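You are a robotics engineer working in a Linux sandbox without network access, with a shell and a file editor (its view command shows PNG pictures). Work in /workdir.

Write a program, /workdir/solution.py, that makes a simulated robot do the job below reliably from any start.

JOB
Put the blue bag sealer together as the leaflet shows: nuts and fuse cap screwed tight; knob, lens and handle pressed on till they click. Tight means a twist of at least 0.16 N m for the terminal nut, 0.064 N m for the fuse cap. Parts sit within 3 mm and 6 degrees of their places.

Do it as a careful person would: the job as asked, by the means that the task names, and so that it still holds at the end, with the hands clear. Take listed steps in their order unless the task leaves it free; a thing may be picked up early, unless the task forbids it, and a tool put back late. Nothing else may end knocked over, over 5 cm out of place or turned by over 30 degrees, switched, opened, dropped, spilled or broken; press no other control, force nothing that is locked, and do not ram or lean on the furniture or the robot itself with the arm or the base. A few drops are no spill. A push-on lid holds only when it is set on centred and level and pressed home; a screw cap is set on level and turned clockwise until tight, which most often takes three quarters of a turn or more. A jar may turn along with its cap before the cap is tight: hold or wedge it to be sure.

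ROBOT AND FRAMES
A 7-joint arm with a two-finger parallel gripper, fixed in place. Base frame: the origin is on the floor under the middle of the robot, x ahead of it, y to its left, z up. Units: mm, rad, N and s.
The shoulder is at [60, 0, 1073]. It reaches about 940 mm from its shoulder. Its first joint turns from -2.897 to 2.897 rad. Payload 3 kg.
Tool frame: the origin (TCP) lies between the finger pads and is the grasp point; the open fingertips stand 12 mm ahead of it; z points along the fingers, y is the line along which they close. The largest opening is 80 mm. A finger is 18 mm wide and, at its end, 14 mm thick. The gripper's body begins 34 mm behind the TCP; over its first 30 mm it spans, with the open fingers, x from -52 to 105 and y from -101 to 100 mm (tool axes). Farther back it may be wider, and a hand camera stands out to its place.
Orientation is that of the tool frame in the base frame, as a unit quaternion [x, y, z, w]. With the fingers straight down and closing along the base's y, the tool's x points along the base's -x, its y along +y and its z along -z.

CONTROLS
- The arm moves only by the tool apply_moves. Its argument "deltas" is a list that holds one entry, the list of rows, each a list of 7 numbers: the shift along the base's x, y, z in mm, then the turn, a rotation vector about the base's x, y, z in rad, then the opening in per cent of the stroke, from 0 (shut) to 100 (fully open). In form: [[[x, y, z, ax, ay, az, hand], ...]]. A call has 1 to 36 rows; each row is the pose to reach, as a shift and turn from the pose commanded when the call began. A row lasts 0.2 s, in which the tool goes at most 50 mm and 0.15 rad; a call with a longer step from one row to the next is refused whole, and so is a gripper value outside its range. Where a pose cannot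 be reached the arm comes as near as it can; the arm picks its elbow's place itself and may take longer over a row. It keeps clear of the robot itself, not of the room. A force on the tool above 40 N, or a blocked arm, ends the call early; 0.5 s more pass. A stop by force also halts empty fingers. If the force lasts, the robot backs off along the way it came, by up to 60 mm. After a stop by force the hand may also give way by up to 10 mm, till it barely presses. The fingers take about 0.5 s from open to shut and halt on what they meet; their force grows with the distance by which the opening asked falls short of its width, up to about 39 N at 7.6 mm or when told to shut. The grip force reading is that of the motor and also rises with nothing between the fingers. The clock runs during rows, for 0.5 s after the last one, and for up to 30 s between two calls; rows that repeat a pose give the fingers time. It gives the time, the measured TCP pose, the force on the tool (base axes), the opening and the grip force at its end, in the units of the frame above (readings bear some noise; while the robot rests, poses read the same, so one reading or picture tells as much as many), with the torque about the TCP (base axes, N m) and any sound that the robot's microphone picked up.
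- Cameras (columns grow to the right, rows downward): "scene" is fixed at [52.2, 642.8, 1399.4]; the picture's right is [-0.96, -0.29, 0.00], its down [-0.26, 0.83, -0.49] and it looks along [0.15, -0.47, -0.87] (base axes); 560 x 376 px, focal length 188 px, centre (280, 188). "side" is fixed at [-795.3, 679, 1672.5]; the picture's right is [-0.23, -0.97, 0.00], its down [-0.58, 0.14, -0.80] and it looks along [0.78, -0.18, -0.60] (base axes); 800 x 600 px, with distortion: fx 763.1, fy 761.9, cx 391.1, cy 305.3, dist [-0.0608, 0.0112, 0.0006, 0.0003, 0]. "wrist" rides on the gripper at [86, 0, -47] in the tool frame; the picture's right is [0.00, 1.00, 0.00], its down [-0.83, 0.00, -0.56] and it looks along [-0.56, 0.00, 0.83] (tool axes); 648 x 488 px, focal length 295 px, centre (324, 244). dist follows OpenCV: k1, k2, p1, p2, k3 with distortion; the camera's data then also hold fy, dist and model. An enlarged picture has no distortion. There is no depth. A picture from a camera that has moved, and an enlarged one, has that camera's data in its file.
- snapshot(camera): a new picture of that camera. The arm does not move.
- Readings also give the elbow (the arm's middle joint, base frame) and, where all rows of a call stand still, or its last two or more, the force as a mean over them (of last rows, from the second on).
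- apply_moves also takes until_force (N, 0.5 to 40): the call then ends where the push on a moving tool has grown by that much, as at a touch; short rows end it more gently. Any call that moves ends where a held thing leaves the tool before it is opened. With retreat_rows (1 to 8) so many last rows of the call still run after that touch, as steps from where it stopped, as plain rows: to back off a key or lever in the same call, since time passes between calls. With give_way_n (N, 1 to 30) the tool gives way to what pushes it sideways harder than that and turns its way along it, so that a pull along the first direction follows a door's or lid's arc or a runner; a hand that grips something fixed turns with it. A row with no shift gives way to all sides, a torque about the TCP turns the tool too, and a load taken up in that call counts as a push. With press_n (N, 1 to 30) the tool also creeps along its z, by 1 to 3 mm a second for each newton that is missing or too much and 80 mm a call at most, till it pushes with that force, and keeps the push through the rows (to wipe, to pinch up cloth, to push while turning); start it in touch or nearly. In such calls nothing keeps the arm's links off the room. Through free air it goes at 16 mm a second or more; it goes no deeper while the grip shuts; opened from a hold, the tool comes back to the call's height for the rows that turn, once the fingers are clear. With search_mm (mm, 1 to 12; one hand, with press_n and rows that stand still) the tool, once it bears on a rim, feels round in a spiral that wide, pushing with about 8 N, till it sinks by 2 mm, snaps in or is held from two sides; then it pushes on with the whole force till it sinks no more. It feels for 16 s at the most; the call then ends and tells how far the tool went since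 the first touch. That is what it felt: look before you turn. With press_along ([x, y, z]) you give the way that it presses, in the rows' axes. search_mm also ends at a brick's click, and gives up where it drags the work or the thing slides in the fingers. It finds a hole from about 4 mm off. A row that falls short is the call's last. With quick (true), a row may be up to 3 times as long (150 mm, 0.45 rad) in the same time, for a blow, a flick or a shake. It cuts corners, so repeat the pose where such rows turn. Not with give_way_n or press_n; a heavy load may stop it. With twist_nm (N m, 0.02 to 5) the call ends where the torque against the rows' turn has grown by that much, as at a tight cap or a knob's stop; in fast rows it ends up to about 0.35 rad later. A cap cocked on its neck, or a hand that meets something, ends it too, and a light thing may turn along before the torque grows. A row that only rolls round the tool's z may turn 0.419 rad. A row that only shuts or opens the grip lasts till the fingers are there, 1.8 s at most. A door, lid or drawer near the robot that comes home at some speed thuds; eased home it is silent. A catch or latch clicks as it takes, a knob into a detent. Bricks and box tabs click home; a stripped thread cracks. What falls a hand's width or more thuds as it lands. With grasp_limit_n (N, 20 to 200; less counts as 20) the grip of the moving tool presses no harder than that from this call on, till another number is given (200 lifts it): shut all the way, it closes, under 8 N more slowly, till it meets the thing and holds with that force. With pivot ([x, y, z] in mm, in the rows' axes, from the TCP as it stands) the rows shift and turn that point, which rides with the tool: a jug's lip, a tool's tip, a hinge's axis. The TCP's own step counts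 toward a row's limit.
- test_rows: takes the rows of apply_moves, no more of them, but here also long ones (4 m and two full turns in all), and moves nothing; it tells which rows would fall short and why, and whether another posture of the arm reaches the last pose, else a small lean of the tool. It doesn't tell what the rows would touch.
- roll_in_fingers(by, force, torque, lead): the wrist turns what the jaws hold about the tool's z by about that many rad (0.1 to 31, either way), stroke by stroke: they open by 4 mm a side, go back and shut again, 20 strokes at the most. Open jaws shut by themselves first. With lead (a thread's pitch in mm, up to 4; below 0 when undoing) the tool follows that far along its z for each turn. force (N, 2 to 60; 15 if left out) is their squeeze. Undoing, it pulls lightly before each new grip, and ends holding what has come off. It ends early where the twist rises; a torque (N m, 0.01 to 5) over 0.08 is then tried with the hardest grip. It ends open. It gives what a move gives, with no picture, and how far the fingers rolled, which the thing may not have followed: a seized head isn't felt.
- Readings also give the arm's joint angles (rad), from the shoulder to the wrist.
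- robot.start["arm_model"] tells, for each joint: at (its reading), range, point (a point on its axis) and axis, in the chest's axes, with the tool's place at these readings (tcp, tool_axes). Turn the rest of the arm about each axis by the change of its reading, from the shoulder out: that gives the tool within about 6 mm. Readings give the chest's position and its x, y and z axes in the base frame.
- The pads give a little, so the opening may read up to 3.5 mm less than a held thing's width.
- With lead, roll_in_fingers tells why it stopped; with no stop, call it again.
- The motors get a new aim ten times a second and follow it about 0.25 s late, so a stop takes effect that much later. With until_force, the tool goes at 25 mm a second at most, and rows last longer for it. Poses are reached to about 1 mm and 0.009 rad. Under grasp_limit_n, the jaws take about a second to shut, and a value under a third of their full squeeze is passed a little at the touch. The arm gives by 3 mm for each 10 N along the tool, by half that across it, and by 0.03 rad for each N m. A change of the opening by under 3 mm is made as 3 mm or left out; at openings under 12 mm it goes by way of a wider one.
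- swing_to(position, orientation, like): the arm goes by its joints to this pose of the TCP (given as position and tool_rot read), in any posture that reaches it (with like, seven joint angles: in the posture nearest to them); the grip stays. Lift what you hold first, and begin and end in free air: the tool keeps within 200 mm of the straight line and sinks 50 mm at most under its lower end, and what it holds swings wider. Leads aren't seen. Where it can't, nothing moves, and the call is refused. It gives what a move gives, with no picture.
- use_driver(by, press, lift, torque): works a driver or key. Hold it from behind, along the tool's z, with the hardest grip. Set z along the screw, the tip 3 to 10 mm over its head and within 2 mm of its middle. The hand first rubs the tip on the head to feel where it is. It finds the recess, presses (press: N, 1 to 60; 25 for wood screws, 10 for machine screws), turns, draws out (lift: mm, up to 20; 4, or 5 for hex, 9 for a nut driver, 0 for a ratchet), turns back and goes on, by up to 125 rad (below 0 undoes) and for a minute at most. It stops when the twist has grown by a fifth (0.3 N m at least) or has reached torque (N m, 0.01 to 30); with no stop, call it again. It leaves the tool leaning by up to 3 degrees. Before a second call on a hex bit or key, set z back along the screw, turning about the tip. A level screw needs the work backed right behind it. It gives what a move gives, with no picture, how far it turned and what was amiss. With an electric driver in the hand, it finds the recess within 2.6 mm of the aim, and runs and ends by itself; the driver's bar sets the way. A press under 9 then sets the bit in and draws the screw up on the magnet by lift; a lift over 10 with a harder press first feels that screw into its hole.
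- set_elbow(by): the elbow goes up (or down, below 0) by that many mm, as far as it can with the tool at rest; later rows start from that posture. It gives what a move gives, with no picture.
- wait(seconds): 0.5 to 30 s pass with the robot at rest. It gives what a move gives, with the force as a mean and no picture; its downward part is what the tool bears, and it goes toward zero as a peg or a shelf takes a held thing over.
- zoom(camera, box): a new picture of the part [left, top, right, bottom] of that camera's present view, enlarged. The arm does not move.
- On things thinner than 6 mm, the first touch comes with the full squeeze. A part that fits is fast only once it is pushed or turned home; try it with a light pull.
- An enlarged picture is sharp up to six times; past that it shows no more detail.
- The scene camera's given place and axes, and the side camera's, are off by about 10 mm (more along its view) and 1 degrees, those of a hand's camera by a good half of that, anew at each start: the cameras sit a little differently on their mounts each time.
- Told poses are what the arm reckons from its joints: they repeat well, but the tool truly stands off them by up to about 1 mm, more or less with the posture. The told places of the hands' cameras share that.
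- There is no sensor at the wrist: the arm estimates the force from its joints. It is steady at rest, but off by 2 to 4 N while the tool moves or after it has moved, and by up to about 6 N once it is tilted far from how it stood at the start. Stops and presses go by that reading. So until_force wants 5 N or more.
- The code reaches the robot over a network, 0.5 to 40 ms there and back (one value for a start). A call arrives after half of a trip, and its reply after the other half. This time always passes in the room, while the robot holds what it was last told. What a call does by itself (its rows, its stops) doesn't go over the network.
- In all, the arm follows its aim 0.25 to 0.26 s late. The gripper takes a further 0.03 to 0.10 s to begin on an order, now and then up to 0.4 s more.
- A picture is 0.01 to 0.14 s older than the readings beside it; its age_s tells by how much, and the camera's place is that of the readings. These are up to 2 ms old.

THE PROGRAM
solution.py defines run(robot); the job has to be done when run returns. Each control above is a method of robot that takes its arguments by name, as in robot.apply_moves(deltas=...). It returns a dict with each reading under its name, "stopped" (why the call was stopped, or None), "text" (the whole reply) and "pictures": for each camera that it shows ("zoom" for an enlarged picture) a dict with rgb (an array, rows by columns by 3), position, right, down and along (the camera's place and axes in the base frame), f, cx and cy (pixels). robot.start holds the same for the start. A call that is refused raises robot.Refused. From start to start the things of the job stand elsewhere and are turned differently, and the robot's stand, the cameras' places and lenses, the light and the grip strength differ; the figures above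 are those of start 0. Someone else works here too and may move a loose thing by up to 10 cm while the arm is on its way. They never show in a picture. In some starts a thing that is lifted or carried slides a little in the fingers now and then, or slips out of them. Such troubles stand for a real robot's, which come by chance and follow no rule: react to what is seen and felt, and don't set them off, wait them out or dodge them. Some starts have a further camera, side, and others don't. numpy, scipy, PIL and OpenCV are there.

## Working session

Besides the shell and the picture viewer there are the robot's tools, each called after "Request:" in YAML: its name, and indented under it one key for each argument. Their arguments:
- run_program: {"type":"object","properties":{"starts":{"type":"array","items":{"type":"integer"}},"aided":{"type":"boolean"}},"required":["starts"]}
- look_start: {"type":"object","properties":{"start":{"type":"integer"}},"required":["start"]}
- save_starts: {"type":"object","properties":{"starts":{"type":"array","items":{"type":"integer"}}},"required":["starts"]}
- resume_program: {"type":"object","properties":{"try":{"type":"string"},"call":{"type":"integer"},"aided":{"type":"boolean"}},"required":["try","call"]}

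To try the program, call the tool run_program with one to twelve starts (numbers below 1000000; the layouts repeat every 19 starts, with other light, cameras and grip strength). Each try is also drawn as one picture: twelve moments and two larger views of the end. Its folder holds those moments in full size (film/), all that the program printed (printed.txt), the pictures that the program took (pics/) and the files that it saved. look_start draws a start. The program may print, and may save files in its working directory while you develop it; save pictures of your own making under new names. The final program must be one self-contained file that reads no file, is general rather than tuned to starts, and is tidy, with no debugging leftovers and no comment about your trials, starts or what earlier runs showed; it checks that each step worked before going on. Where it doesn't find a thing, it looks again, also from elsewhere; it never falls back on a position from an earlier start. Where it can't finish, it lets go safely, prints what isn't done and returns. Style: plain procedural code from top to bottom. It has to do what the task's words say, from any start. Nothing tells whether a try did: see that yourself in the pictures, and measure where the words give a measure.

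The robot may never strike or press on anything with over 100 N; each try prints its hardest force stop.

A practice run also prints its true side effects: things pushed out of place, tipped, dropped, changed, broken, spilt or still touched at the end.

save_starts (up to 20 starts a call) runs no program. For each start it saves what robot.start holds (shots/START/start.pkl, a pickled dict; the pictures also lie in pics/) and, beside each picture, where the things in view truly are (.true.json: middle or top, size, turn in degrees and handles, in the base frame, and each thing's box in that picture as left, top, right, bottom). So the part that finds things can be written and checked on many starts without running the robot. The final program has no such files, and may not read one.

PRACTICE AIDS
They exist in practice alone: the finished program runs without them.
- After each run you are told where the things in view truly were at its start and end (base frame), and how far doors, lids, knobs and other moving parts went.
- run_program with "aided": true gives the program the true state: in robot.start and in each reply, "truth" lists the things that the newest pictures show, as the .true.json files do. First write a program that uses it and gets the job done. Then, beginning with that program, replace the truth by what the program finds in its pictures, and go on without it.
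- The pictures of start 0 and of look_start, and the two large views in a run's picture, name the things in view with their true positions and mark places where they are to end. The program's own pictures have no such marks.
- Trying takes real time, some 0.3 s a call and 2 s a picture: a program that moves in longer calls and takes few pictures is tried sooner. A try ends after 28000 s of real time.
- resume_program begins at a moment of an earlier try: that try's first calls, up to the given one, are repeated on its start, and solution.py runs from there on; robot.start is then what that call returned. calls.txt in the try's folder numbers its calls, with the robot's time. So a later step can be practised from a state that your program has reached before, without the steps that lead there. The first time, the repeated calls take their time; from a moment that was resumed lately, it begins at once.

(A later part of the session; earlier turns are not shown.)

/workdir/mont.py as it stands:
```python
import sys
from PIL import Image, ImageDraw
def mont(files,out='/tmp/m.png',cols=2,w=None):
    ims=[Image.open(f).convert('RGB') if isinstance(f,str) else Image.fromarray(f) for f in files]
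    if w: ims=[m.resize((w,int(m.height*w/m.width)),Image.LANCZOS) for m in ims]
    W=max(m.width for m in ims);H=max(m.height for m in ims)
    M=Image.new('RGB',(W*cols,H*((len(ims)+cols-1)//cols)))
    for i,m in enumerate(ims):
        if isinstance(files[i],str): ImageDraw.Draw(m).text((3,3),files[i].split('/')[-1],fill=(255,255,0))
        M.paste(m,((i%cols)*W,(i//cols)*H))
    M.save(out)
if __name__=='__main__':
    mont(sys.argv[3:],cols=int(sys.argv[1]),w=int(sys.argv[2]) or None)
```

```bash
cd /workdir && cat dev/common.py dev/skip.py build.sh; ./py rep.py 020 5
```

```text
# ======== DEV ========
import pickle,time,os,sys,traceback,re
np.set_printoptions(suppress=True,linewidth=200,precision=1)
NAME={'blue sealer case':'case','insulating bar':'bar','heating element':'element','clamp rail':'rail','strip cover':'cover','ceramic fuse':'fuse','blue pressure arm':'arm','hinge pin':'pin','terminal nut':'nut','fuse cap':'cap','timer knob':'knob','lamp lens':'lens','arm handle':'handle','knob tray':'tray'}
DEV=dict(n=0,views=[],fits=[],job=None,truth=None,log=open('dev.txt','w'),base=0,t0=time.time())
def say(*a,**k): print(*a,file=DEV['log'],flush=True,**k)
class Spy:
    def __init__(s,r): s.r=r; s.start=r.start; s.Refused=r.Refused
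    def __getattr__(s,k):
        f=getattr(s.r,k)
        def g(**a):
            o=f(**a); DEV['n']+=1
            if DEV['n']>1400 or time.time()-DEV['t0']>DEV.get('limit',2400): raise RuntimeError('dev guard')
            if o.get('truth') is not None: DEV['truth']=o['truth']
            if k not in('snapshot','zoom'):
                opt={x:y for x,y in a.items() if x!='deltas'}
                txt=[l for l in o['text'].split('\n') if not l.split(':')[0].strip() in('t','position','tool_rot','wrist_force','ft_torque','width','finger_force','joint angles','elbow','mean force','chest position','chest axes',"joints allow a turn about the tool's z of",'truth','','stops so far')]
                if k!='apply_moves' or o['stopped'] or txt or DEV.get('all'):
                    j=DEV['job']; p=apply(inverse(j['case']),o['position']) if j and j.get('case') is not None and 'position' in o else ''
                    t=' '.join(txt).replace("the force on the tool changed by as much as was asked; the commanded pose now lies on the row's line, as far along as the tool got",'touch')
                    say('  #%d'%DEV['n'],k[:5],opt,p,'F',o.get('wrist_force'),'w',o.get('width'),'|',t[:420])
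            return o
        return g
_take=take_view
def take_view(job):
    v=_take(job); v['n']=DEV['n']; DEV['last']=v
    w={k:x for k,x in v.items() if k not in('tones','colours','free','rgb')}; w['rgb']=cv2.imencode('.jpg',v['rgb'],[1,95,cv2.IMWRITE_JPEG_SAMPLING_FACTOR,cv2.IMWRITE_JPEG_SAMPLING_FACTOR_444])[1].tobytes(); w['truth']=DEV['truth']; DEV['views'].append(w)
    return v
_fit=fit
def fit(shape,start,views,*a,**k):
    T,q=_fit(shape,start,views,*a,**k)
    nm=[n for n in SHAPES if SHAPES[n] is shape]
    DEV['fits'].append((nm[0] if nm else '?',T,q,[v['n'] for v in views],[([n for n in SHAPES if SHAPES[n] is s][0],P) for s,P in k.get('screens',())],sys._getframe(3 if sys._getframe(1).f_code.co_name=='<listcomp>' else 1).f_code.co_name))
    return T,q
def rel(T,ref):
    if T is None or ref is None: return 'None'
    D=inverse(ref)@T; return '%s %s'%(D[:3,3],(turn_of(D)*1000).round(0).astype(int))
def shares(k): return ' '.join('%.2f'%f[2] for f in DEV['fits'][k:])
def truth(job,*names):
    tr=DEV['truth']
    if tr is None: return
    for t in tr:
        if NAME.get(t['name']) in names:
            say('   TRUE',t['name'],apply(inverse(job['case']),t['centre']),'yaw',round(t['yaw']-np.degrees(yaw_of(job['case']))),'tilt',t['tilt'],np.array(t['foot_top_z'])-702)
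def save_state(job,tag):
    if not os.path.exists('overview.pkl'): pickle.dump([{k:x for k,x in v.items() if k not in('tones','colours','free')} for v in job['overview']],open('overview.pkl','wb'))
    pickle.dump({k:v for k,v in job.items() if k not in('robot','reading','overview')},open('state_%s.pkl'%tag,'wb')); say('== state',tag,'after call',DEV['n'],'t',job['reading']['t'],'real',int(time.time()-DEV['t0']))
def dump():
    pickle.dump(dict(views=DEV['views'],fits=DEV['fits'],job={k:v for k,v in DEV['job'].items() if k not in('robot','reading','overview')}),open('log.pkl','wb'))
def resume(robot,path,call=0):
    robot=Spy(robot); job=pickle.load(open('/workdir/runs/'+path,'rb')); job.update(robot=robot,reading=robot.start); DEV['job']=job; DEV['n']=call
    job['overview']=pickle.load(open('/workdir/runs/'+path.split('/')[0]+'/overview.pkl','rb'))
    for v in job['overview']: v.update(tones=tones_of(v['rgb']),colours=colours_of(v['rgb']))
    set_mount(job['overview'],job['mount']); return job
def wrapf(name,before=None,after=None):
    f=globals()[name]
    def g(job,*a,**k):
        c=before(job,*a) if before else None
        k0=len(DEV['fits']); r=f(job,*a,**k)
        if after: after(job,r,c,k0,*a)
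        return r
    globals()[name]=g
wrapf('see_held',lambda j,*a:j['held'].copy(),lambda j,r,c,k,p,v:say('   held#%d'%v['n'],r,shares(k),rel(j['held'],c),'w',j['reading']['width']))
wrapf('see_case',lambda j,*a:j['case'].copy(),lambda j,r,c,k,v,*a:say('   case#%d'%v['n'],r,shares(k),rel(j['case'],c)))
wrapf('look_closely',lambda j,p,v:p['pose'].copy(),lambda j,r,c,k,p,v:say('   look#%d'%v[-1]['n'],r,shares(k),rel(p['pose'],c),'at',rel(p['pose'],j['case'])))
wrapf('grip_part',None,lambda j,r,c,k,p:say('  grip',r,'w',j['reading']['width'],'force',j['reading']['finger_force'],'at',rel(tool_pose(j),j['case']).split(']')[0],'heading %.2f'%wrap(heading_of(tool_pose(j))-yaw_of(j['case'])),'wrist %.2f'%wrist_angle(tool_pose(j))))
wrapf('inspect',None,lambda j,r,c,k,p:(say('  INSPECT',p['name'],r,shares(k),rel(p['pose'],j['case']@p['seat'])),truth(j,p['name'])))
wrapf('see_at_seat',None,lambda j,r,c,k,p:say('   seat#%d'%DEV['n'],None if r is None else round(r,1),shares(k),rel(p['pose'],j['case']@p['seat'])))
wrapf('choose_grip',lambda j,p:time.time(),lambda j,r,c,k,p:say('   choice',r[0][:3,3],'lean/roll %.2f %.2f'%(np.arcsin(r[0][2,0]),np.arcsin(r[0][2,1])),'gap %.1f'%clearance(p['pose']@r[0],min(80,r[2]+ROOM),obstacles(j,p)),'%.1fs'%(time.time()-c)))
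wrapf('transport',lambda j,p,t:time.time(),lambda j,r,c,k,p,t:say('   transport',r,apply(inverse(j['case']),tool_pose(j)[:3,3]),'%.1fs'%(time.time()-c)))
wrapf('set_on',None,lambda j,r,c,k,p:say('  set_on',r,off_seat(j,p,tool_pose(j)@j['held'])))
wrapf('look_for',lambda j,p:say('  !! LOOK_FOR',p['label']),lambda j,r,c,k,p:(say('  found',rel(p['pose'],j['case'])),truth(j,p['name'])))
wrapf('look_for_case',lambda j:say('  !! LOOK_FOR_CASE'))
wrapf('spot_loose_things',None,lambda j,r,c,k,v:say('  spotted',[(t['name'],None if t['pose'] is None else (*apply(inverse(j['case']),t['pose'][:3,3]).round().astype(int).tolist(),round(float(wrap(yaw_of(t['pose'])-yaw_of(j['case']))),2))) for t in j['things'] if not t['done']]))
wrapf('fit_part',lambda j,p:(save_state(j,str([q is p for q in j['parts']].index(True))),say('##',p['label'])))
_new=new_job
def new_job(robot):
    DEV['job']=_new(Spy(robot)); return DEV['job']
_run=run
def run(robot):
    try: _run(robot)
    except Exception: say(traceback.format_exc()); raise
    finally: dump()

def run(robot):
    job=new_job(robot); groups=[0,0,0,0,0,0,0,1,1,2,3,4,4,4]; dead=set()
    try:
        survey(job)
        for g,part in zip(groups,job['parts']):
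            if g in dead: continue
            try: fit_part(job,part)
            except Trouble as t:
                say('TROUBLE',t); print('TROUBLE',t); dead.add(g)
                if job['held'] is not None: put_back(job,part)
        clear_away(job); say('END',[p['label'] for p in job['parts'] if not p['done']],'real',int(time.time()-DEV['t0']))
    except Exception: say(traceback.format_exc())
    finally: dump()
#!/bin/bash
# usage: build.sh [dev files]  -> solution.py
cd /workdir; cat $(ls src/*.py | sort) "$@" > solution.py; python3 -m py_compile solution.py
===== 020_start5
 ## insulating bar
    grip False w 80.0 force 0.0 at [-287.1 -145.3 69. heading -3.11 wrist 0.28
    grip False w 79.5 force 0.0 at [-306.7 -146.1 69. heading -3.11 wrist 0.25
    grip False w 80.0 force 0.0 at [-328.6 -146.6 68.7 heading -3.11 wrist 0.22
    grip False w 80.0 force 0.0 at [-248. -144.4 69.4 heading -3.11 wrist 0.36
    grip False w 80.0 force 0.0 at [-347.7 -148. 68.7 heading -3.11 wrist 0.19
   TROUBLE the insulating bar does not sit right
 ## lamp lens
    #210 apply {} [ 327. -127.7 45. ] F [-0.2, 0.2, 0.8] w 19.0 | stopped in row 11: the force on the tool passed its limit at 4
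    transport False [ 327. -127.7 45. ] 6.6s
    !! LOOK_FOR lamp lens
    !! LOOK_FOR_CASE
    #245 apply {} [ 266.1 -102.8 41.7] F [-1.1, 0.8, -2.1] w 18.9 | stopped in row 10: the force on the tool passed its limit at
   TROUBLE the lamp lens does not sit right
 ## pressure arm
    INSPECT arm False 0.84 0.84 0.80 0.86 [-0.8 0.4 -2.4] [-2 16 3]
    TRUE blue pressure arm [ 1.1 12.2 91.2] yaw 0 tilt 1 [ 65. 117.]
    INSPECT arm False 0.83 0.82 0.82 0.83 [-0.7 0.9 -2.6] [ 0 16 5]
    TRUE blue pressure arm [ 1. 12.3 91.4] yaw 0 tilt 1 [ 65. 117.]
    INSPECT arm False 0.83 0.83 0.79 0.79 [-0. 0.5 -2.3] [-1 19 1]
   TROUBLE the pressure arm does not sit right
   END ['insulating bar', 'heating element', 'terminal nut by the hinge', 'terminal nut at the free end', 'strip cover', 'back c
===== 020_start7
 ## insulating bar
    grip False w 80.2 force 0.1 at [-329.4 -169.1 68.7 heading 3.08 wrist -0.00
    grip False w 80.2 force 0.0 at [-349.7 -167.1 68.8 heading 3.08 wrist -0.02
    grip False w 80.2 force 0.0 at [-370. -165.5 68.1 heading 3.08 wrist -0.04
    grip False w 80.2 force 0.0 at [-289.8 -171.7 68.6 heading 3.08 wrist 0.04
    grip False w 80.2 force 0.0 at [-390.5 -164.7 68.7 heading 3.08 wrist -0.06
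 ## terminal nut by the hinge
    #127 apply {} [ 244.3 -123.3 42.1] F [1.5, -1.2, -1.6] w 0.0 | stopped in row 12: the held thing left the tool
    transport False [ 244.3 -123.3 42.1] 3.6s
    !! LOOK_FOR terminal nut by the hinge
    found [ 290. -155.6 4.3] [0 0 0]
    TRUE terminal nut [ 291.8 -156.1 10.7] yaw 2 tilt 0 [ 4. 17.]
 ## terminal nut at the free end
    held#221 False 0.33 0.37 [0. 0. 0.] [0 0 0] w 24.3
 ## strip cover
    held#295 True 0.51 0.51 [ 0.5 0.2 -2.2] [ 0 -43 -6] w 27.7
 ## fuse
    look#354 False 0.10 0.10 None at None
    grip False w 79.8 force 0.2 at [ 426.3 -147.2 169.1 heading 1.86 wrist 0.06
    !! LOOK_FOR fuse
    found [349.4 -38.9 17.1] [ 0 0 -8]
    look#372 False 0.55 0.53 None at None
   TROUBLE the fuse is not in sight
 ## timer knob
    !! LOOK_FOR timer knob
   TROUBLE the timer knob is not in sight
 ## lamp lens
    !! LOOK_FOR lamp lens
   TROUBLE the lamp lens is not in sight
 ## pressure arm
    held#486 True 0.52 0.71 [-4.5 -0. 2.3] [ 0 126 1] w 35.7
    INSPECT arm False 0.67 0.67 0.45 0.62 [-4.3 1. 7. ] [-2 68 1]
    TRUE blue pressure arm [-0.7 12.1 96.4] yaw 0 tilt 2 [ 70. 124.]
    held#524 True 0.55 0.75 [-4.8 0.1 3.1] [ 0 142 -1] w 35.7
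    INSPECT arm False 0.65 0.65 0.44 0.59 [-4. 0.7 6.9] [-7 73 0]
   TROUBLE the pressure arm does not sit right
   END ['fuse', 'fuse cap', 'timer knob', 'lamp lens', 'pressure arm', 'hinge pin', 'handle'] real 1598
===== 020_start8
 ## insulating bar
    grip False w 79.9 force 0.1 at [-307.7 -123.9 70.2 heading -3.10 wrist 0.19
    grip False w 79.9 force 0.1 at [-327.1 -125.2 65.8 heading -3.10 wrist 0.17
    grip False w 79.9 force 0.0 at [-347.8 -125.7 70.1 heading -3.10 wrist 0.14
    grip False w 79.7 force 0.0 at [-267.4 -122.4 69.8 heading -3.10 wrist 0.25
    grip False w 79.9 force 0.1 at [-368.6 -126.7 69.8 heading -3.09 wrist 0.13
   TROUBLE the insulating bar does not sit right
 ## fuse
    held#109 True 0.64 0.79 [ 0.5 -1.2 2.4] [27 18 0] w 5.3
 ## pressure arm
    grip False w 79.4 force 0.0 at [ 45.1 -125.8 76.6 heading -3.06 wrist 0.81
    grip False w 79.7 force 0.0 at [ 44.1 -123.4 76.6 heading -3.05 wrist 0.82
    grip False w 79.7 force 0.0 at [ 44.6 -122.5 76.9 heading -3.04 wrist 0.83
    grip False w 79.7 force 0.1 at [ 42.9 -120.7 75.7 heading -3.04 wrist 0.82
    grip False w 79.7 force 0.1 at [ 43.9 -119.8 76.8 heading -3.04 wrist 0.83
   TROUBLE the pressure arm does not sit right
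   END ['insulating bar', 'heating element', 'terminal nut by the hinge', 'terminal nut at the free end', 'strip cover', 'back c
===== 020_start9
 ## insulating bar
    grip False w 79.9 force 0.0 at [-335.5 -139.8 69.7 heading 3.08 wrist 0.10
    grip False w 79.5 force 0.1 at [-354.5 -138.1 68.7 heading 3.08 wrist 0.08
    grip False w 79.5 force 0.0 at [-375.6 -136.7 68.8 heading 3.08 wrist 0.05
    grip False w 79.9 force 0.0 at [-294.9 -142.2 68.8 heading 3.07 wrist 0.14
 ## pressure arm
    INSPECT arm False 0.70 0.69 0.53 0.52 [3.4 0.5 4.5] [ -1 -23 -3]
    TRUE blue pressure arm [ 0.5 12.5 93.2] yaw 0 tilt 0 [ 70. 116.]
    held#508 True 0.64 0.66 [-1. -0. 0.5] [ 1 57 0] w 35.9
    INSPECT arm False 0.71 0.70 0.50 0.54 None
    TRUE blue pressure arm [-0.3 9.7 92.9] yaw -1 tilt 0 [ 70. 116.]
 ## hinge pin
    held#595 False 0.33 0.33 [ 0. -0. 0.] [0 0 0] w 14.1
    INSPECT pin False 0.76 0.76 0.43 0.42 None
    TRUE hinge pin [-137.3 9.7 95.1] yaw 0 tilt 90 [ 85. 105.]
    !! LOOK_FOR hinge pin
   TROUBLE the hinge pin is not in sight
   END ['hinge pin', 'handle'] real 1532
===== 020_start10
 ## insulating bar
    grip False w 80.0 force 0.0 at [-301.4 -129. 69.4 heading 3.14 wrist 0.08
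    grip False w 80.0 force 0.1 at [-320.2 -129.8 70.4 heading -3.14 wrist 0.07
    grip False w 80.0 force 0.0 at [-340.9 -129.9 69.7 heading -3.14 wrist 0.04
    grip False w 80.0 force 0.1 at [-261.6 -129.9 70.5 heading 3.14 wrist 0.14
    grip False w 79.8 force 0.0 at [-362.4 -128.9 70. heading 3.14 wrist 0.00
   TROUBLE the insulating bar does not sit right
 ## pressure arm
    INSPECT arm False 0.84 0.84 0.74 0.53 [ 1.4 -0.4 -2. ] [-1 20 0]
    TRUE blue pressure arm [-1.1 11.9 90.4] yaw 0 tilt 1 [ 65. 117.]
    INSPECT arm False 0.46 0.62 0.59 0.60 [ 2.5 -0.7 0.9] [ 0 36 1]
    TRUE blue pressure arm [ 9.6 11.2 94.4] yaw 0 tilt 3 [ 65. 125.]
    #274 apply {} [ 30.9 11.9 128.4] F [1.3, 1.1, -1.3] w 0.0 | stopped in row 5: the held thing left the tool
   TROUBLE the pressure arm is not in sight
   END ['insulating bar', 'heating element', 'terminal nut by the hinge', 'terminal nut at the free end', 'strip cover', 'back c
===== 020_start11
 ## insulating bar
    grip False w 80.0 force 0.1 at [-315.8 -95.2 69.5 heading -3.08 wrist 0.17
    grip False w 80.0 force 0.1 at [-336. -97.3 69.5 heading -3.09 wrist 0.14
    grip False w 80.0 force 0.1 at [-355.1 -98.2 69.4 heading -3.09 wrist 0.11
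    grip False w 80.0 force 0.0 at [-276.2 -95.2 69.8 heading -3.08 wrist 0.23
    grip False w 80.0 force 0.0 at [-375.3 -100.1 69.7 heading -3.09 wrist 0.08
 ## front clamp rail
    held#308 True 0.59 0.81 [-0.4 -0.2 -3.9] [ 1 -71 4] w 12.0
 ## pressure arm
    grip False w 80.0 force 0.0 at [ 34. -117. 76.5 heading 3.13 wrist 0.82
    grip False w 80.0 force 0.0 at [ 32.7 -114.3 76.8 heading -3.14 wrist 0.83
    grip False w 79.5 force 0.0 at [ 32.2 -112.2 77.4 heading -3.13 wrist 0.83
    grip False w 80.0 force 0.0 at [ 32.7 -109.9 78.1 heading -3.13 wrist 0.84
    grip False w 80.0 force 0.0 at [ 32.2 -106.3 97.9 heading -3.12 wrist 0.84
   TROUBLE the pressure arm does not sit right
   END ['pressure arm', 'hinge pin', 'handle'] real 1376
===== 020_start12
 ## insulating bar
    grip False w 80.0 force 0.0 at [-310.1 -165.4 69.9 heading -3.12 wrist 0.12
    grip False w 79.4 force 0.0 at [-330.5 -166.9 69.3 heading -3.12 wrist 0.09
    grip False w 79.7 force 0.0 at [-349.8 -166. 69.6 heading -3.12 wrist 0.07
    grip False w 79.7 force 0.1 at [-270.9 -165.7 69.6 heading -3.12 wrist 0.16
    grip False w 80.0 force 0.0 at [-371.3 -167.5 69.5 heading -3.12 wrist 0.04
   TROUBLE the insulating bar does not sit right
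 ## fuse
    held#116 True 0.50 0.58 [-1.7 7.7 -5. ] [-29 -8 0] w 5.4
 ## pressure arm
    grip False w 79.4 force 0.0 at [ 1.7 -110.1 77. heading 0.08 wrist -2.43
    grip False w 80.0 force 0.2 at [ 0.8 -108. 77.6 heading 0.08 wrist -2.44
    grip False w 80.0 force 0.0 at [ 1. -105.7 98.1 heading 0.07 wrist -2.45
    grip False w 80.0 force 0.0 at [ 22.9 -105.4 76.1 heading 0.07 wrist -2.40
    grip False w 80.0 force 0.0 at [ 21.7 -104.2 76.5 heading 0.07 wrist -2.41
   TROUBLE the pressure arm does not sit right
   END ['insulating bar', 'heating element', 'terminal nut by the hinge', 'terminal nut at the free end', 'strip cover', 'back c
===== 020_start13
 ## insulating bar
    grip False w 80.0 force 0.1 at [-308.4 -149.8 69.3 heading 3.05 wrist -0.01
    grip False w 80.0 force 0.1 at [-329.1 -147.2 68.5 heading 3.05 wrist -0.03
    grip False w 79.8 force 0.1 at [-348.4 -145.9 69.2 heading 3.05 wrist -0.06
    grip False w 79.6 force 0.0 at [-268.5 -153. 69. heading 3.05 wrist 0.05
    grip False w 79.6 force 0.0 at [-369.3 -144.2 68.7 heading 3.05 wrist -0.08
   TROUBLE the insulating bar does not sit right
 ## pressure arm
    INSPECT arm False 0.79 0.79 0.76 0.59 [ 0.4 0.4 -1.9] [ 1 13 1]
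    TRUE blue pressure arm [ 0.6 13.2 90.4] yaw 0 tilt 1 [ 65. 117.]
    INSPECT arm False 0.77 0.77 0.69 0.56 [ 2. -0.8 -1.6] [ 2 16 1]
    TRUE blue pressure arm [ 0.8 11.7 90.1] yaw 0 tilt 1 [ 65. 117.]
    INSPECT arm False 0.79 0.79 0.65 0.58 [ 1.8 -0.1 -1.7] [ 0 16 -5]
   TROUBLE the pressure arm does not sit right
   END ['insulating bar', 'heating element', 'terminal nut by the hinge', 'terminal nut at the free end', 'strip cover', 'back c
===== 020_start16
 ## insulating bar
    grip False w 79.7 force 0.1 at [-348.2 -160.4 69.3 heading 3.04 wrist 0.02
    grip False w 79.7 force 0.0 at [-367.2 -158.3 69.4 heading 3.05 wrist 0.01
    grip False w 80.0 force 0.1 at [-388.1 -156. 69.4 heading 3.04 wrist -0.02
    grip False w 80.0 force 0.1 at [-308.3 -164.4 69.5 heading 3.04 wrist 0.07
    grip False w 80.0 force 0.0 at [-408. -153.7 68.8 heading 3.04 wrist -0.04
   TROUBLE the insulating bar does not sit right
 ## pressure arm
    INSPECT arm False 0.82 0.82 0.76 0.76 [ 1. -0.6 -2. ] [-2 19 -1]
    TRUE blue pressure arm [ 0. 12.2 91.1] yaw 0 tilt 1 [ 65. 117.]
    held#257 True 0.64 0.75 [2.4 0.1 0.1] [ 0 -4 3] w 35.8
    INSPECT arm False 0.68 0.68 0.44 0.73 [-2.7 -0.7 1.1] [ 0 45 1]
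    TRUE blue pressure arm [-3.6 12.3 93.8] yaw 0 tilt 3 [ 65. 124.]
   TROUBLE the pressure arm does not sit right
   END ['insulating bar', 'heating element', 'terminal nut by the hinge', 'terminal nut at the free end', 'strip cover', 'back c
===== 020_start18
 ## insulating bar
    grip False w 79.5 force 0.1 at [-369.5 -143.9 69.9 heading 3.05 wrist 0.13
    grip False w 80.0 force 0.1 at [-390. -142.4 69.7 heading 3.05 wrist 0.09
    grip False w 79.8 force 0.0 at [-409.3 -140.3 69.2 heading 3.04 wrist 0.04
    grip False w 80.0 force 0.1 at [-330.8 -148.6 69.3 heading 3.06 wrist 0.22
    grip False w 80.0 force 0.1 at [-430.4 -139.7 69. heading 3.05 wrist 0.01
   TROUBLE the insulating bar does not sit right
 ## pressure arm
    grip False w 80.0 force 0.1 at [ -9.3 -114.6 75.6 heading 3.02 wrist 1.09
    held#243 True 0.65 0.66 [-2.3 0.5 -2.5] [-1 -5 8] w 36.0
    held#247 True 0.63 0.78 [ 3.6 -0.1 0.5] [ -4 -33 -1] w 36.0
    INSPECT arm False 0.85 0.85 0.72 0.79 [-1.3 0. -2.3] [-2 14 5]
    TRUE blue pressure arm [ 0.1 11.9 90.9] yaw 0 tilt 1 [ 65. 117.]
   TROUBLE the pressure arm does not sit right
   END ['insulating bar', 'heating element', 'terminal nut by the hinge', 'terminal nut at the free end', 'strip cover', 'back c
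```

```bash
cd /workdir && sed -n 1,30p runs/020_start8/dev.txt | cut -c1-260; echo; grep -n -A14 "## pressure arm" runs/020_start8/dev.txt | cut -c1-260
```

```text
  spotted [('stand', (358, -136, 4, -0.03)), ('tray', (301, -64, 0, -0.04)), ('bar', (-338, -126, 12, 0.04)), ('element', (-340, -84, 13, 0.04)), ('nut', (324, -156, 5, -0.0)), ('nut', (269, -191, 1, -0.0)), ('cover', (-342, -40, 12, 0.04)), ('rail', (-345, 44
== state 0 after call 20 t 36.7 real 158
## insulating bar
   choice [30.   0.   8.5] lean/roll -0.00 0.00 gap 9.0 0.1s
   look#22 True 0.99 0.99 [0.2 0.2 0.1] [0 0 0] at [-337.9 -125.8   12.5] [ 0  0 43]
   choice [30.   0.   8.5] lean/roll -0.00 0.00 gap 8.7 0.0s
   look#24 True 0.98 0.96 [-0.1  0.  -0.2] [0 0 0] at [-338.  -125.7   12.3] [ 0  1 43]
  #26 apply {'until_force': 8.0} [-307.5 -124.1   25.4] F [-0.4, -0.5, 2.9] w 32.2 | stopped in row 7: touch
  #27 apply {'until_force': 8.0} [-307.4 -124.1   25.4] F [0.9, -1.2, 1.4] w 32.2 | stopped in row 2: touch
  grip False w 79.9 force 0.1 at [-307.7 -123.9   70.2 heading -3.10 wrist 0.19
   choice [10.   0.   8.5] lean/roll -0.00 0.00 gap 5.7 0.0s
   look#32 True 0.99 0.99 [ 0.4 -0.3  0.1] [ 0  0 -1] at [-337.6 -126.    12.5] [ 0  1 43]
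   choice [10.   0.   8.5] lean/roll -0.00 0.00 gap 5.3 0.0s
   look#34 True 0.99 0.99 [-0.   0.1 -0.1] [0 0 0] at [-337.6 -126.    12.4] [ 0  1 43]
  #36 apply {'until_force': 8.0} [-328.8 -125.5   25.3] F [0.9, -0.3, 2.1] w 32.4 | stopped in row 7: touch
  grip False w 79.9 force 0.1 at [-327.1 -125.2   65.8 heading -3.10 wrist 0.17
   choice [-10.    0.    8.5] lean/roll -0.00 0.00 gap 3.9 0.1s
   look#42 True 0.99 0.99 [-0.6 -0.2 -0.5] [0 0 0] at [-338.2 -126.2   11.8] [ 0  1 43]
   choice [-10.    0.    8.5] lean/roll -0.00 0.00 gap 4.5 0.0s
   look#44 True 0.99 0.99 [0.5 0.1 0.4] [0 0 0] at [-337.8 -126.1   12.3] [ 0  1 43]
  #46 apply {'until_force': 8.0} [-347.8 -126.    25.4] F [-0.3, -1.0, 2.3] w 32.4 | stopped in row 7: touch
  #47 apply {'until_force': 8.0} [-347.8 -126.    25.4] F [0.3, -1.5, 3.1] w 32.4 | stopped in row 2: touch
  grip False w 79.9 force 0.0 at [-347.8 -125.7   70.1 heading -3.10 wrist 0.14
   choice [70.   0.   8.5] lean/roll -0.00 0.00 gap 9.0 0.0s
   look#52 True 0.76 0.75 [-0.3 -0.2 -0.2] [0 0 0] at [-338.1 -126.2   12.1] [ 0  1 43]
   choice [70.   0.   8.5] lean/roll -0.00 0.00 gap 9.2 0.0s
   look#54 True 0.76 0.77 [0.1 0.  0.1] [0 0 0] at [-338.  -126.2   12.1] [ 0  1 43]
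  #56 apply {'until_force': 8.0} [-267.9 -122.5   25.5] F [0.9, -0.9, 2.6] w 31.7 | stopped in row 7: touch
  #57 apply {'until_force': 8.0} [-267.9 -122.5   25.5] F [0.9, 0.2, 3.3] w 31.7 | stopped in row 2: touch
  grip False w 79.7 force 0.0 at [-267.4 -122.4   69.8 heading -3.10 wrist 0.25

153:## pressure arm
154-   choice [20.  0. 31.] lean/roll -0.00 -0.30 gap 10.8 0.3s
155-   look#223 True 0.71 0.71 [ 1.9 -0.1  1.1] [0 0 2] at [  24.4 -126.8    1.1] [ 0  0 90]
156-   choice [20.  0. 31.] lean/roll -0.00 -0.30 gap 11.9 0.4s
157-   look#225 True 0.77 0.84 [ 0.1 -0.1 -0.6] [0 1 0] at [  24.5 -126.9    0.6] [ 0  0 90]
158-  grip False w 79.4 force 0.0 at [  45.1 -125.8   76.6 heading -3.06 wrist 0.81
159-   choice [20.  0. 31.] lean/roll -0.00 -0.30 gap 11.4 0.7s
160-   look#233 True 0.80 0.81 [0.2 1.1 0.5] [0 0 3] at [  24.6 -125.8    1. ] [ 0  0 93]
161-   choice [20.  0. 31.] lean/roll -0.00 -0.30 gap 11.5 0.4s
162-   look#235 True 0.74 0.83 [ 0.1  0.1 -0.7] [0 0 0] at [  24.7 -125.6    0.3] [ 0  1 94]
163-  grip False w 79.7 force 0.0 at [  44.1 -123.4   76.6 heading -3.05 wrist 0.82
164-   choice [20.  0. 31.] lean/roll -0.00 -0.30 gap 10.7 0.4s
165-   look#243 True 0.69 0.69 [-0.3  1.6  0.7] [0 0 3] at [  24.2 -124.1    1. ] [ 0  1 97]
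166-   choice [20.  0. 31.] lean/roll -0.00 -0.30 gap 10.9 0.4s
167-   look#245 True 0.73 0.81 [-0.1  0.  -0.6] [0 0 0] at [  24.1 -124.1    0.4] [ 0  1 96]
```

```bash
cd /workdir && cat show.py; ./py show.py 020_start8 22:bar 24:bar; sed -n 155,175p runs/020_start8/dev.txt | cut -c1-200; grep -n "^2[2-3][0-9]" runs/020_start8/calls.txt | head -20
```

```text
import sys,pickle,cv2,numpy as np,glob
exec(''.join(open(f).read() for f in sorted(glob.glob('/workdir/src/*.py'))))
from mont import mont
def load(run):
    L=pickle.load(open('/workdir/runs/%s/log.pkl'%run,'rb')); V={}
    for v in L['views']:
        v['rgb']=cv2.imdecode(np.frombuffer(v['rgb'],np.uint8),1); V[v['n']]=v
    L['V']=V; return L
def full(L,n):
    v=L['V'][n]
    if 'tones' not in v:
        v['tones']=tones_of(v['rgb']); v['colours']=colours_of(v['rgb']); set_mount([v],L['job']['mount'])
    return v
def draw(v,items,crop=None,size=640):
    pts=[seen_edges(v,SHAPES[n],T,1.0,sc)['pixels'] for n,T,sc in items]
    H,W=v['rgb'].shape[:2]; x0,y0,x1,y1=0,0,W,H
    if crop and len(pts) and len(pts[-1]):
        c=(pts[-1].min(0)+pts[-1].max(0))/2; h=max(45,(pts[-1].max(0)-pts[-1].min(0)).max()/2+15)
        x0,y0=int(max(0,c[0]-h*1.33)),int(max(0,c[1]-h)); x1,y1=int(min(W,c[0]+h*1.33)),int(min(H,c[1]+h))
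    s=min(size/(x1-x0),size*.753/(y1-y0)); im=cv2.resize(v['rgb'][y0:y1,x0:x1],None,fx=s,fy=s,interpolation=cv2.INTER_CUBIC)
    for k,p in enumerate(pts):
        for q in (p+.5-(x0,y0))*s: cv2.circle(im,(int(q[0]),int(q[1])),0 if s<1.5 else 1,[(0,255,0),(255,0,255),(255,255,0),(0,255,255)][k%4],-1)
    cv2.putText(im,str(v['n']),(5,18),0,.6,(255,255,0),2); return im
if __name__=='__main__':
    L=load(sys.argv[1]); out=[]
    for a in sys.argv[2:]:
        n,*nm=a.split(':'); v=full(L,int(n))
        F=[f for f in L['fits'] if f[3][-1]==int(n) and f[0]!='?' and (not nm or f[0]==nm[0])][-3:]
        print(n,[(f[0],round(f[2],2),f[5]) for f in F])
        out.append(draw(v,[(f[0],f[1],[(SHAPES[s],P) for s,P in f[4]]) for f in F],bool(nm)))
    mont(out,cols=2)
22 [('bar', 0.99, 'pin_down'), ('bar', 0.99, 'pin_down')]
24 [('bar', 0.98, 'pin_down'), ('bar', 0.96, 'pin_down')]
   look#223 True 0.71 0.71 [ 1.9 -0.1  1.1] [0 0 2] at [  24.4 -126.8    1.1] [ 0  0 90]
   choice [20.  0. 31.] lean/roll -0.00 -0.30 gap 11.9 0.4s
   look#225 True 0.77 0.84 [ 0.1 -0.1 -0.6] [0 1 0] at [  24.5 -126.9    0.6] [ 0  0 90]
  grip False w 79.4 force 0.0 at [  45.1 -125.8   76.6 heading -3.06 wrist 0.81
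   choice [20.  0. 31.] lean/roll -0.00 -0.30 gap 11.4 0.7s
   look#233 True 0.80 0.81 [0.2 1.1 0.5] [0 0 3] at [  24.6 -125.8    1. ] [ 0  0 93]
   choice [20.  0. 31.] lean/roll -0.00 -0.30 gap 11.5 0.4s
   look#235 True 0.74 0.83 [ 0.1  0.1 -0.7] [0 0 0] at [  24.7 -125.6    0.3] [ 0  1 94]
  grip False w 79.7 force 0.0 at [  44.1 -123.4   76.6 heading -3.05 wrist 0.82
   choice [20.  0. 31.] lean/roll -0.00 -0.30 gap 10.7 0.4s
   look#243 True 0.69 0.69 [-0.3  1.6  0.7] [0 0 3] at [  24.2 -124.1    1. ] [ 0  1 97]
   choice [20.  0. 31.] lean/roll -0.00 -0.30 gap 10.9 0.4s
   look#245 True 0.73 0.81 [-0.1  0.  -0.6] [0 0 0] at [  24.1 -124.1    0.4] [ 0  1 96]
  grip False w 79.7 force 0.0 at [  44.6 -122.5   76.9 heading -3.04 wrist 0.83
   choice [20.  0. 31.] lean/roll -0.00 -0.30 gap 10.3 0.3s
   look#253 True 0.69 0.69 [0.1 1.3 0.7] [0 0 3] at [  24.1 -122.8    1.1] [ 0  1 99]
   choice [20.  0. 31.] lean/roll -0.00 -0.30 gap 10.5 0.3s
   look#255 True 0.71 0.81 [-1.5  0.  -1.1] [0 0 0] at [  22.6 -122.9   -0.1] [  0   1 100]
  grip False w 79.7 force 0.1 at [  42.9 -120.7   75.7 heading -3.04 wrist 0.82
   choice [20.  0. 31.] lean/roll -0.00 -0.30 gap 9.4 0.4s
   look#263 True 0.73 0.72 [1.6 1.5 0.8] [0 0 4] at [  24.  -121.3    0.7] [  0   1 104]
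220:220 410.8 s apply_moves
221:221 410.9 s snapshot
222:222 415.6 s apply_moves
223:223 415.6 s snapshot
224:224 417.4 s apply_moves
225:225 417.5 s snapshot
226:226 419.1 s apply_moves
227:227 421.2 s apply_moves
228:228 422.3 s apply_moves
229:229 423.4 s apply_moves
230:230 425.1 s apply_moves
231:231 426.3 s apply_moves
232:232 428.8 s apply_moves
233:233 428.8 s snapshot
234:234 430.6 s apply_moves
235:235 430.7 s snapshot
236:236 432.3 s apply_moves
237:237 434.4 s apply_moves
238:238 436.1 s apply_moves
239:239 437.0 s apply_moves
```

View /tmp/m.png

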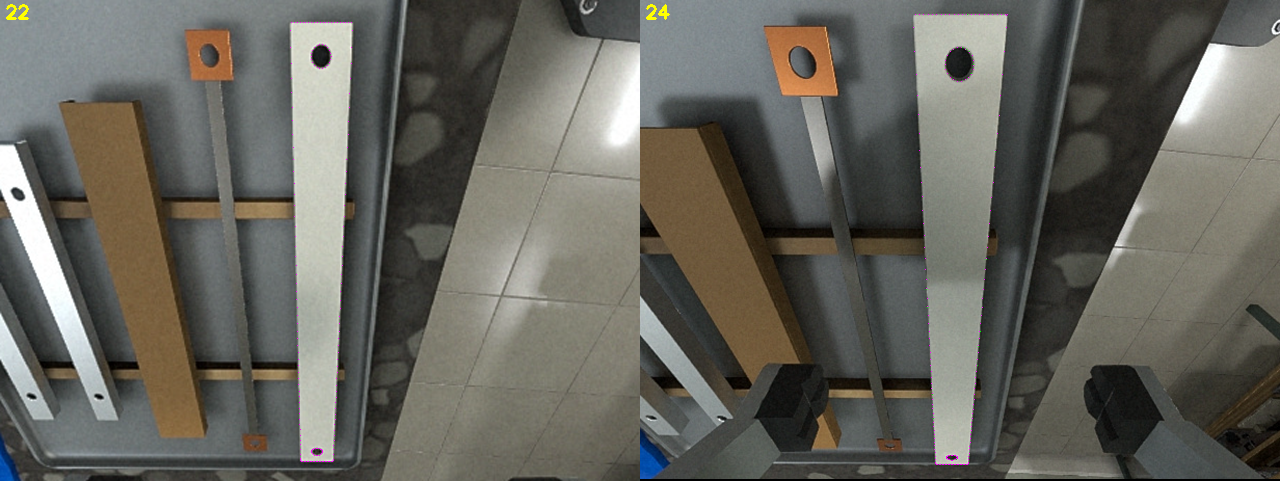

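```bash
cd /workdir && head -1 runs/020_start5/dev.txt | cut -c1-700; grep -A32 "## lamp lens" runs/020_start5/dev.txt | cut -c1-330; ls runs/020_start5 | head -30
```

```text
  spotted [('stand', (365, -126, 4, -0.01)), ('tray', (309, -53, -3, -0.05)), ('bar', (-318, -147, 12, 0.03)), ('element', (-319, -105, 12, 0.03)), ('nut', (296, -51, 2, -0.0)), ('nut', (254, -119, 4, 0.0)), ('cover', (-320, -61, 12, 0.03)), ('rail', (-323, 23, 11, 0.03)), ('rail', (-322, -17, 11, 0.03)), ('fuse', (365, -126, 4, -0.01)), ('cap', (354, -84, 3, 0.0)), ('knob', (333, 19, 4, -0.0)), ('lens', (397, -152, 4, -0.0)), ('arm', (-7, -143, 0, 0.14)), ('pin', (371, -29, 17, -0.06)), ('handle', (270, 11, 5, -0.05))]
## lamp lens
   choice [ 0.  0. 15.] lean/roll -0.00 0.00 gap 0.9 0.1s
   look#202 True 0.73 0.74 [-0.5  1.4 -2.5] [0 0 0] at [ 395.5 -150.6    1.7] [ 0 -1 -5]
   choice [ 0.  0. 15.] lean/roll -0.00 0.00 gap 0.5 0.1s
   look#204 True 0.78 0.89 [ 0.4 -0.6  1.7] [0 0 0] at [ 395.9 -151.2    3.4] [ 0 -1 -5]
  grip True w 18.6 force 34.7 at [ 396.1 -151.8   19.2 heading 1.56 wrist -0.02
   held#209 True 0.70 0.48 [-1.5 -0.8  0.1] [0 1 0] w 18.7
  #210 apply {} [ 327.  -127.7   45. ] F [-0.2, 0.2, 0.8] w 19.0 | stopped in row 11: the force on the tool passed its limit at 40 N (the readings are from after the stop); the commanded pose is now the measured one
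   transport False [ 327.  -127.7   45. ] 6.6s
   transport True [ 397.7 -153.4   41.6] 2.0s
  !! LOOK_FOR lamp lens
   case#225 False 0.15 0.11 [0. 0. 0.] [0 0 0]
  !! LOOK_FOR_CASE
  spotted [('stand', (330, -109, 4, -0.0)), ('tray', (270, -39, 0, -0.0)), ('bar', (-295, -160, 11, 0.07)), ('element', (-298, -118, 12, 0.07)), ('nut', (257, -37, 5, 0.0)), ('nut', (216, -105, 4, -0.0)), ('cover', (-301, -75, 12, 0.07)), ('rail', (-307, 9, 11, 0.07)), ('rail', (-304, -31, 11, 0.07)), ('lens', (330, -128, 9, 0.0
  found [ 330.2 -127.5    8.8] [0 0 0]
   TRUE lamp lens [ 330.9 -127.3   12.1] yaw 77 tilt 180 [ 4. 19.]
   choice [ 0.  0. 15.] lean/roll -0.00 0.00 gap 3.6 0.0s
   look#237 True 0.76 0.76 [ 0.2  0.8 -1.7] [0 0 0] at [ 330.4 -126.7    7.1] [0 0 0]
   choice [ 0.  0. 15.] lean/roll -0.00 0.00 gap 3.4 0.0s
   look#239 True 0.68 0.64 [ 0.1 -0.7  1.8] [0 0 0] at [ 330.5 -127.4    8.9] [0 0 0]
  grip True w 18.9 force 34.6 at [ 330.5 -127.1   23.7 heading 1.57 wrist -0.21
   held#244 True 0.46 0.51 [0.  0.6 1.1] [0 0 0] w 18.9
  #245 apply {} [ 266.1 -102.8   41.7] F [-1.1, 0.8, -2.1] w 18.9 | stopped in row 10: the force on the tool passed its limit at 42 N (the readings are from after the stop); the commanded pose is now the measured one
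   transport False [ 266.1 -102.8   41.7] 7.2s
   transport True [ 331.1 -127.8   40.4] 3.4s
   choice [ 0.  0. 15.] lean/roll -0.00 0.00 gap 3.4 0.0s
   look#252 False 0.36 0.35 None at None
  grip False w 79.8 force 0.0 at [ 330.2 -126.4  160.6 heading 1.58 wrist -0.20
  !! LOOK_FOR lamp lens
   case#262 False 0.21 0.25 [-0.  0. -0.] [0 0 0]
  !! LOOK_FOR_CASE
  spotted [('stand', (395, -127, 4, 0.0)), ('tray', (334, -59, -1, 0.02)), ('bar', (-283, -171, 11, 0.14)), ('element', (-289, -130, 12, 0.14)), ('nut', (281, -125, 4, 0.0)), ('nut', None), ('cover', (-294, -86, 12, 0.13)), ('rail', (-305, -3, 11, 0.13)), ('rail', (-300, -43, 12, 0.13)), ('lens', (396, -146, 9, 0.0)), ('arm', (1
  found [ 395.6 -146.4    8.7] [0 0 0]
calls.txt
dev.txt
film
film.png
log.pkl
overview.pkl
pics
printed.txt
solution.py
state_0.pkl
state_10.pkl
state_11.pkl
state_7.pkl
state_8.pkl
state_9.pkl
```

```bash
cd /workdir && head -1 runs/020_start7/dev.txt | cut -c1-700; grep -A22 "## terminal nut by" runs/020_start7/dev.txt | cut -c1-420;  grep -A12 "## terminal nut at" runs/020_start7/dev.txt | cut -c1-250; grep -A14 "## fuse$" runs/020_start7/dev.txt | cut -c1-420
```

```text
  spotted [('stand', (416, -146, 3, 0.03)), ('tray', (351, -76, -2, 0.04)), ('bar', (-360, -168, 12, -0.07)), ('element', (-357, -126, 12, -0.07)), ('nut', (353, -169, 4, -0.0)), ('nut', (291, -156, 4, -0.0)), ('cover', (-354, -82, 11, -0.07)), ('rail', (-349, 2, 11, -0.07)), ('rail', (-352, -38, 12, -0.07)), ('fuse', (416, -146, 3, 0.03)), ('cap', (288, -92, 4, -0.0)), ('knob', (348, -90, 3, -0.0)), ('lens', (234, -25, 0, 0.0)), ('arm', (48, -142, 0, 0.15)), ('pin', (412, -49, 18, 0.02)), ('handle', (308, -18, 5, 0.04))]
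## terminal nut by the hinge
   choice [ 0.   0.  15.5] lean/roll -0.00 0.00 gap 5.9 0.1s
   look#119 True 0.72 0.72 [ 0.2  1.4 -2.4] [0 0 0] at [ 352.8 -169.2    0.5] [ 0  0 -2]
   choice [ 0.   0.  15.5] lean/roll -0.00 0.00 gap 3.5 0.0s
   look#121 True 0.67 0.69 [ 0.1 -1.2  3. ] [0 0 0] at [ 353.  -170.4    3.6] [ 0  0 -2]
  grip True w 21.7 force 33.0 at [ 352.8 -169.8   18.9 heading 1.57 wrist -0.31
   held#126 True 0.87 0.82 [ 0.1 -0.1  0.1] [4 1 0] w 21.7
  #127 apply {} [ 244.3 -123.3   42.1] F [1.5, -1.2, -1.6] w 0.0 | stopped in row 12: the held thing left the tool; the commanded pose is now the measured one
   transport False [ 244.3 -123.3   42.1] 3.6s
  !! LOOK_FOR terminal nut by the hinge
   case#140 True 0.63 0.63 [-0.1 -0.9 -1. ] [ 0  0 -2]
  spotted [('stand', (415, -146, 3, 0.03)), ('tray', (353, -79, -3, 0.04)), ('nut', (290, -156, 4, -0.0)), ('nut', (263, -131, 4, -0.0)), ('cover', (-356, -78, 12, -0.06)), ('rail', (-351, 4, 11, -0.06)), ('rail', (-354, -35, 12, -0.07)), ('fuse', (415, -146, 3, 0.03)), ('cap', (288, -92, 5, -0.0)), ('knob', (347, -90, 3, 0.0)), ('lens', (234, -25, 1, 0.0)), ('arm', (47, -142, 0, 0.15)), ('pin', (412, -49, 18, 0.02))
  found [ 290.  -155.6    4.3] [0 0 0]
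   TRUE terminal nut [ 291.8 -156.1   10.7] yaw 2 tilt 0 [ 4. 17.]
   TRUE terminal nut [ 265.  -132.    10.6] yaw -123 tilt 0 [ 4. 17.]
   choice [ 0.   0.  15.5] lean/roll -0.00 0.00 gap 3.4 0.0s
   look#148 True 0.82 0.82 [0.4 0.3 0.5] [0 0 0] at [ 290.4 -155.4    4.7] [0 0 0]
   choice [ 0.   0.  15.5] lean/roll -0.00 0.00 gap 3.8 0.0s
   look#150 True 0.81 0.79 [0.2 0.1 0. ] [0 0 0] at [ 290.7 -155.3    4.8] [0 0 0]
  grip True w 22.0 force 32.7 at [ 291.2 -155.6   20.4 heading 2.35 wrist 0.36
   held#155 True 0.77 0.78 [ 0.6 -0.3 -0.1] [3 3 0] w 22.0
   transport True [-76.1  11.9 112.8] 9.1s
   held#158 True 0.77 0.77 [ 0.2 -0.2 -0. ] [-2 -2  0] w 22.0
## terminal nut at the free end
   choice [ 0.   0.  15.5] lean/roll -0.00 0.00 gap 3.5 0.1s
   look#212 True 0.68 0.69 [ 0.8  0.4 -0.3] [0 0 0] at [ 263.6 -132.     3.9] [ 2  0 -2]
   choice [ 0.   0.  15.5] lean/roll -0.00 0.00 gap 2.7 0.1s
   look#214 True 0.68 0.70 [0.2 0.  0.1] [0 0 0] at [ 263.7 -132.     4. ] [ 2  0 -2]
  grip True w 24.3 force 33.0 at [ 263.7 -132.2   19.4 heading 1.57 wrist -0.48
   held#219 True 0.78 0.78 [1.7 0.1 0.4] [ 1 -1  0] w 24.3
   transport True [149.5  11.6 102.4] 16.7s
   held#221 False 0.33 0.37 [0. 0. 0.] [0 0 0] w 24.3
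   case#221 True 0.16 0.54 [-10.4  -0.1   0.6] [ 0  0 -1]
   transport True [ 267.9 -130.5   50.2] 10.3s
  #223 apply {'until_force': 8.0} [ 274.5 -132.2   19.8] F [-0.2, -0.8, 1.5] w 22.4 | stopped in row 12: touch
   choice [ 0.   0.  15.5] lean/roll -0.00 0.00 gap 0.7 0.2s
## fuse
   choice [ 0.  0. 32.] lean/roll -0.00 0.00 gap 7.5 0.1s
   look#354 False 0.10 0.10 None at None
  grip False w 79.8 force 0.2 at [ 426.3 -147.2  169.1 heading 1.86 wrist 0.06
  !! LOOK_FOR fuse
   case#364 True 0.57 0.57 [-0.3 -0.6 -0.7] [ 0  0 -2]
  spotted [('stand', (349, -39, 17, -0.01)), ('tray', (291, 36, -1, -0.02)), ('fuse', (349, -39, 17, -0.01)), ('cap', None), ('knob', None), ('lens', None), ('arm', (58, -142, 1, 0.15)), ('pin', (375, 69, 22, -0.05)), ('handle', (299, 105, 13, -0.13))]
  found [349.4 -38.9  17.1] [ 0  0 -8]
   choice [ 0.  0. 32.] lean/roll -0.00 0.00 gap 7.5 0.1s
   look#372 False 0.55 0.53 None at None
  grip False w 79.8 force 0.0 at [349.7 -39.4 184.  heading 2.08 wrist 0.10
  !! LOOK_FOR fuse
   case#382 True 0.59 0.59 [ 0.  -0.1  0.2] [ 0  0 -1]
  spotted [('stand', (349, -39, 17, -0.01)), ('tray', (291, 36, -1, -0.02)), ('fuse', None), ('cap', None), ('knob', None), ('lens', None), ('arm', (58, -142, 1, 0.15)), ('pin', None), ('handle', (299, 105, 13, -0.14))]
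   case#396 True 0.59 0.58 [ 0.1 -0.1 -0.3] [0 0 1]
```

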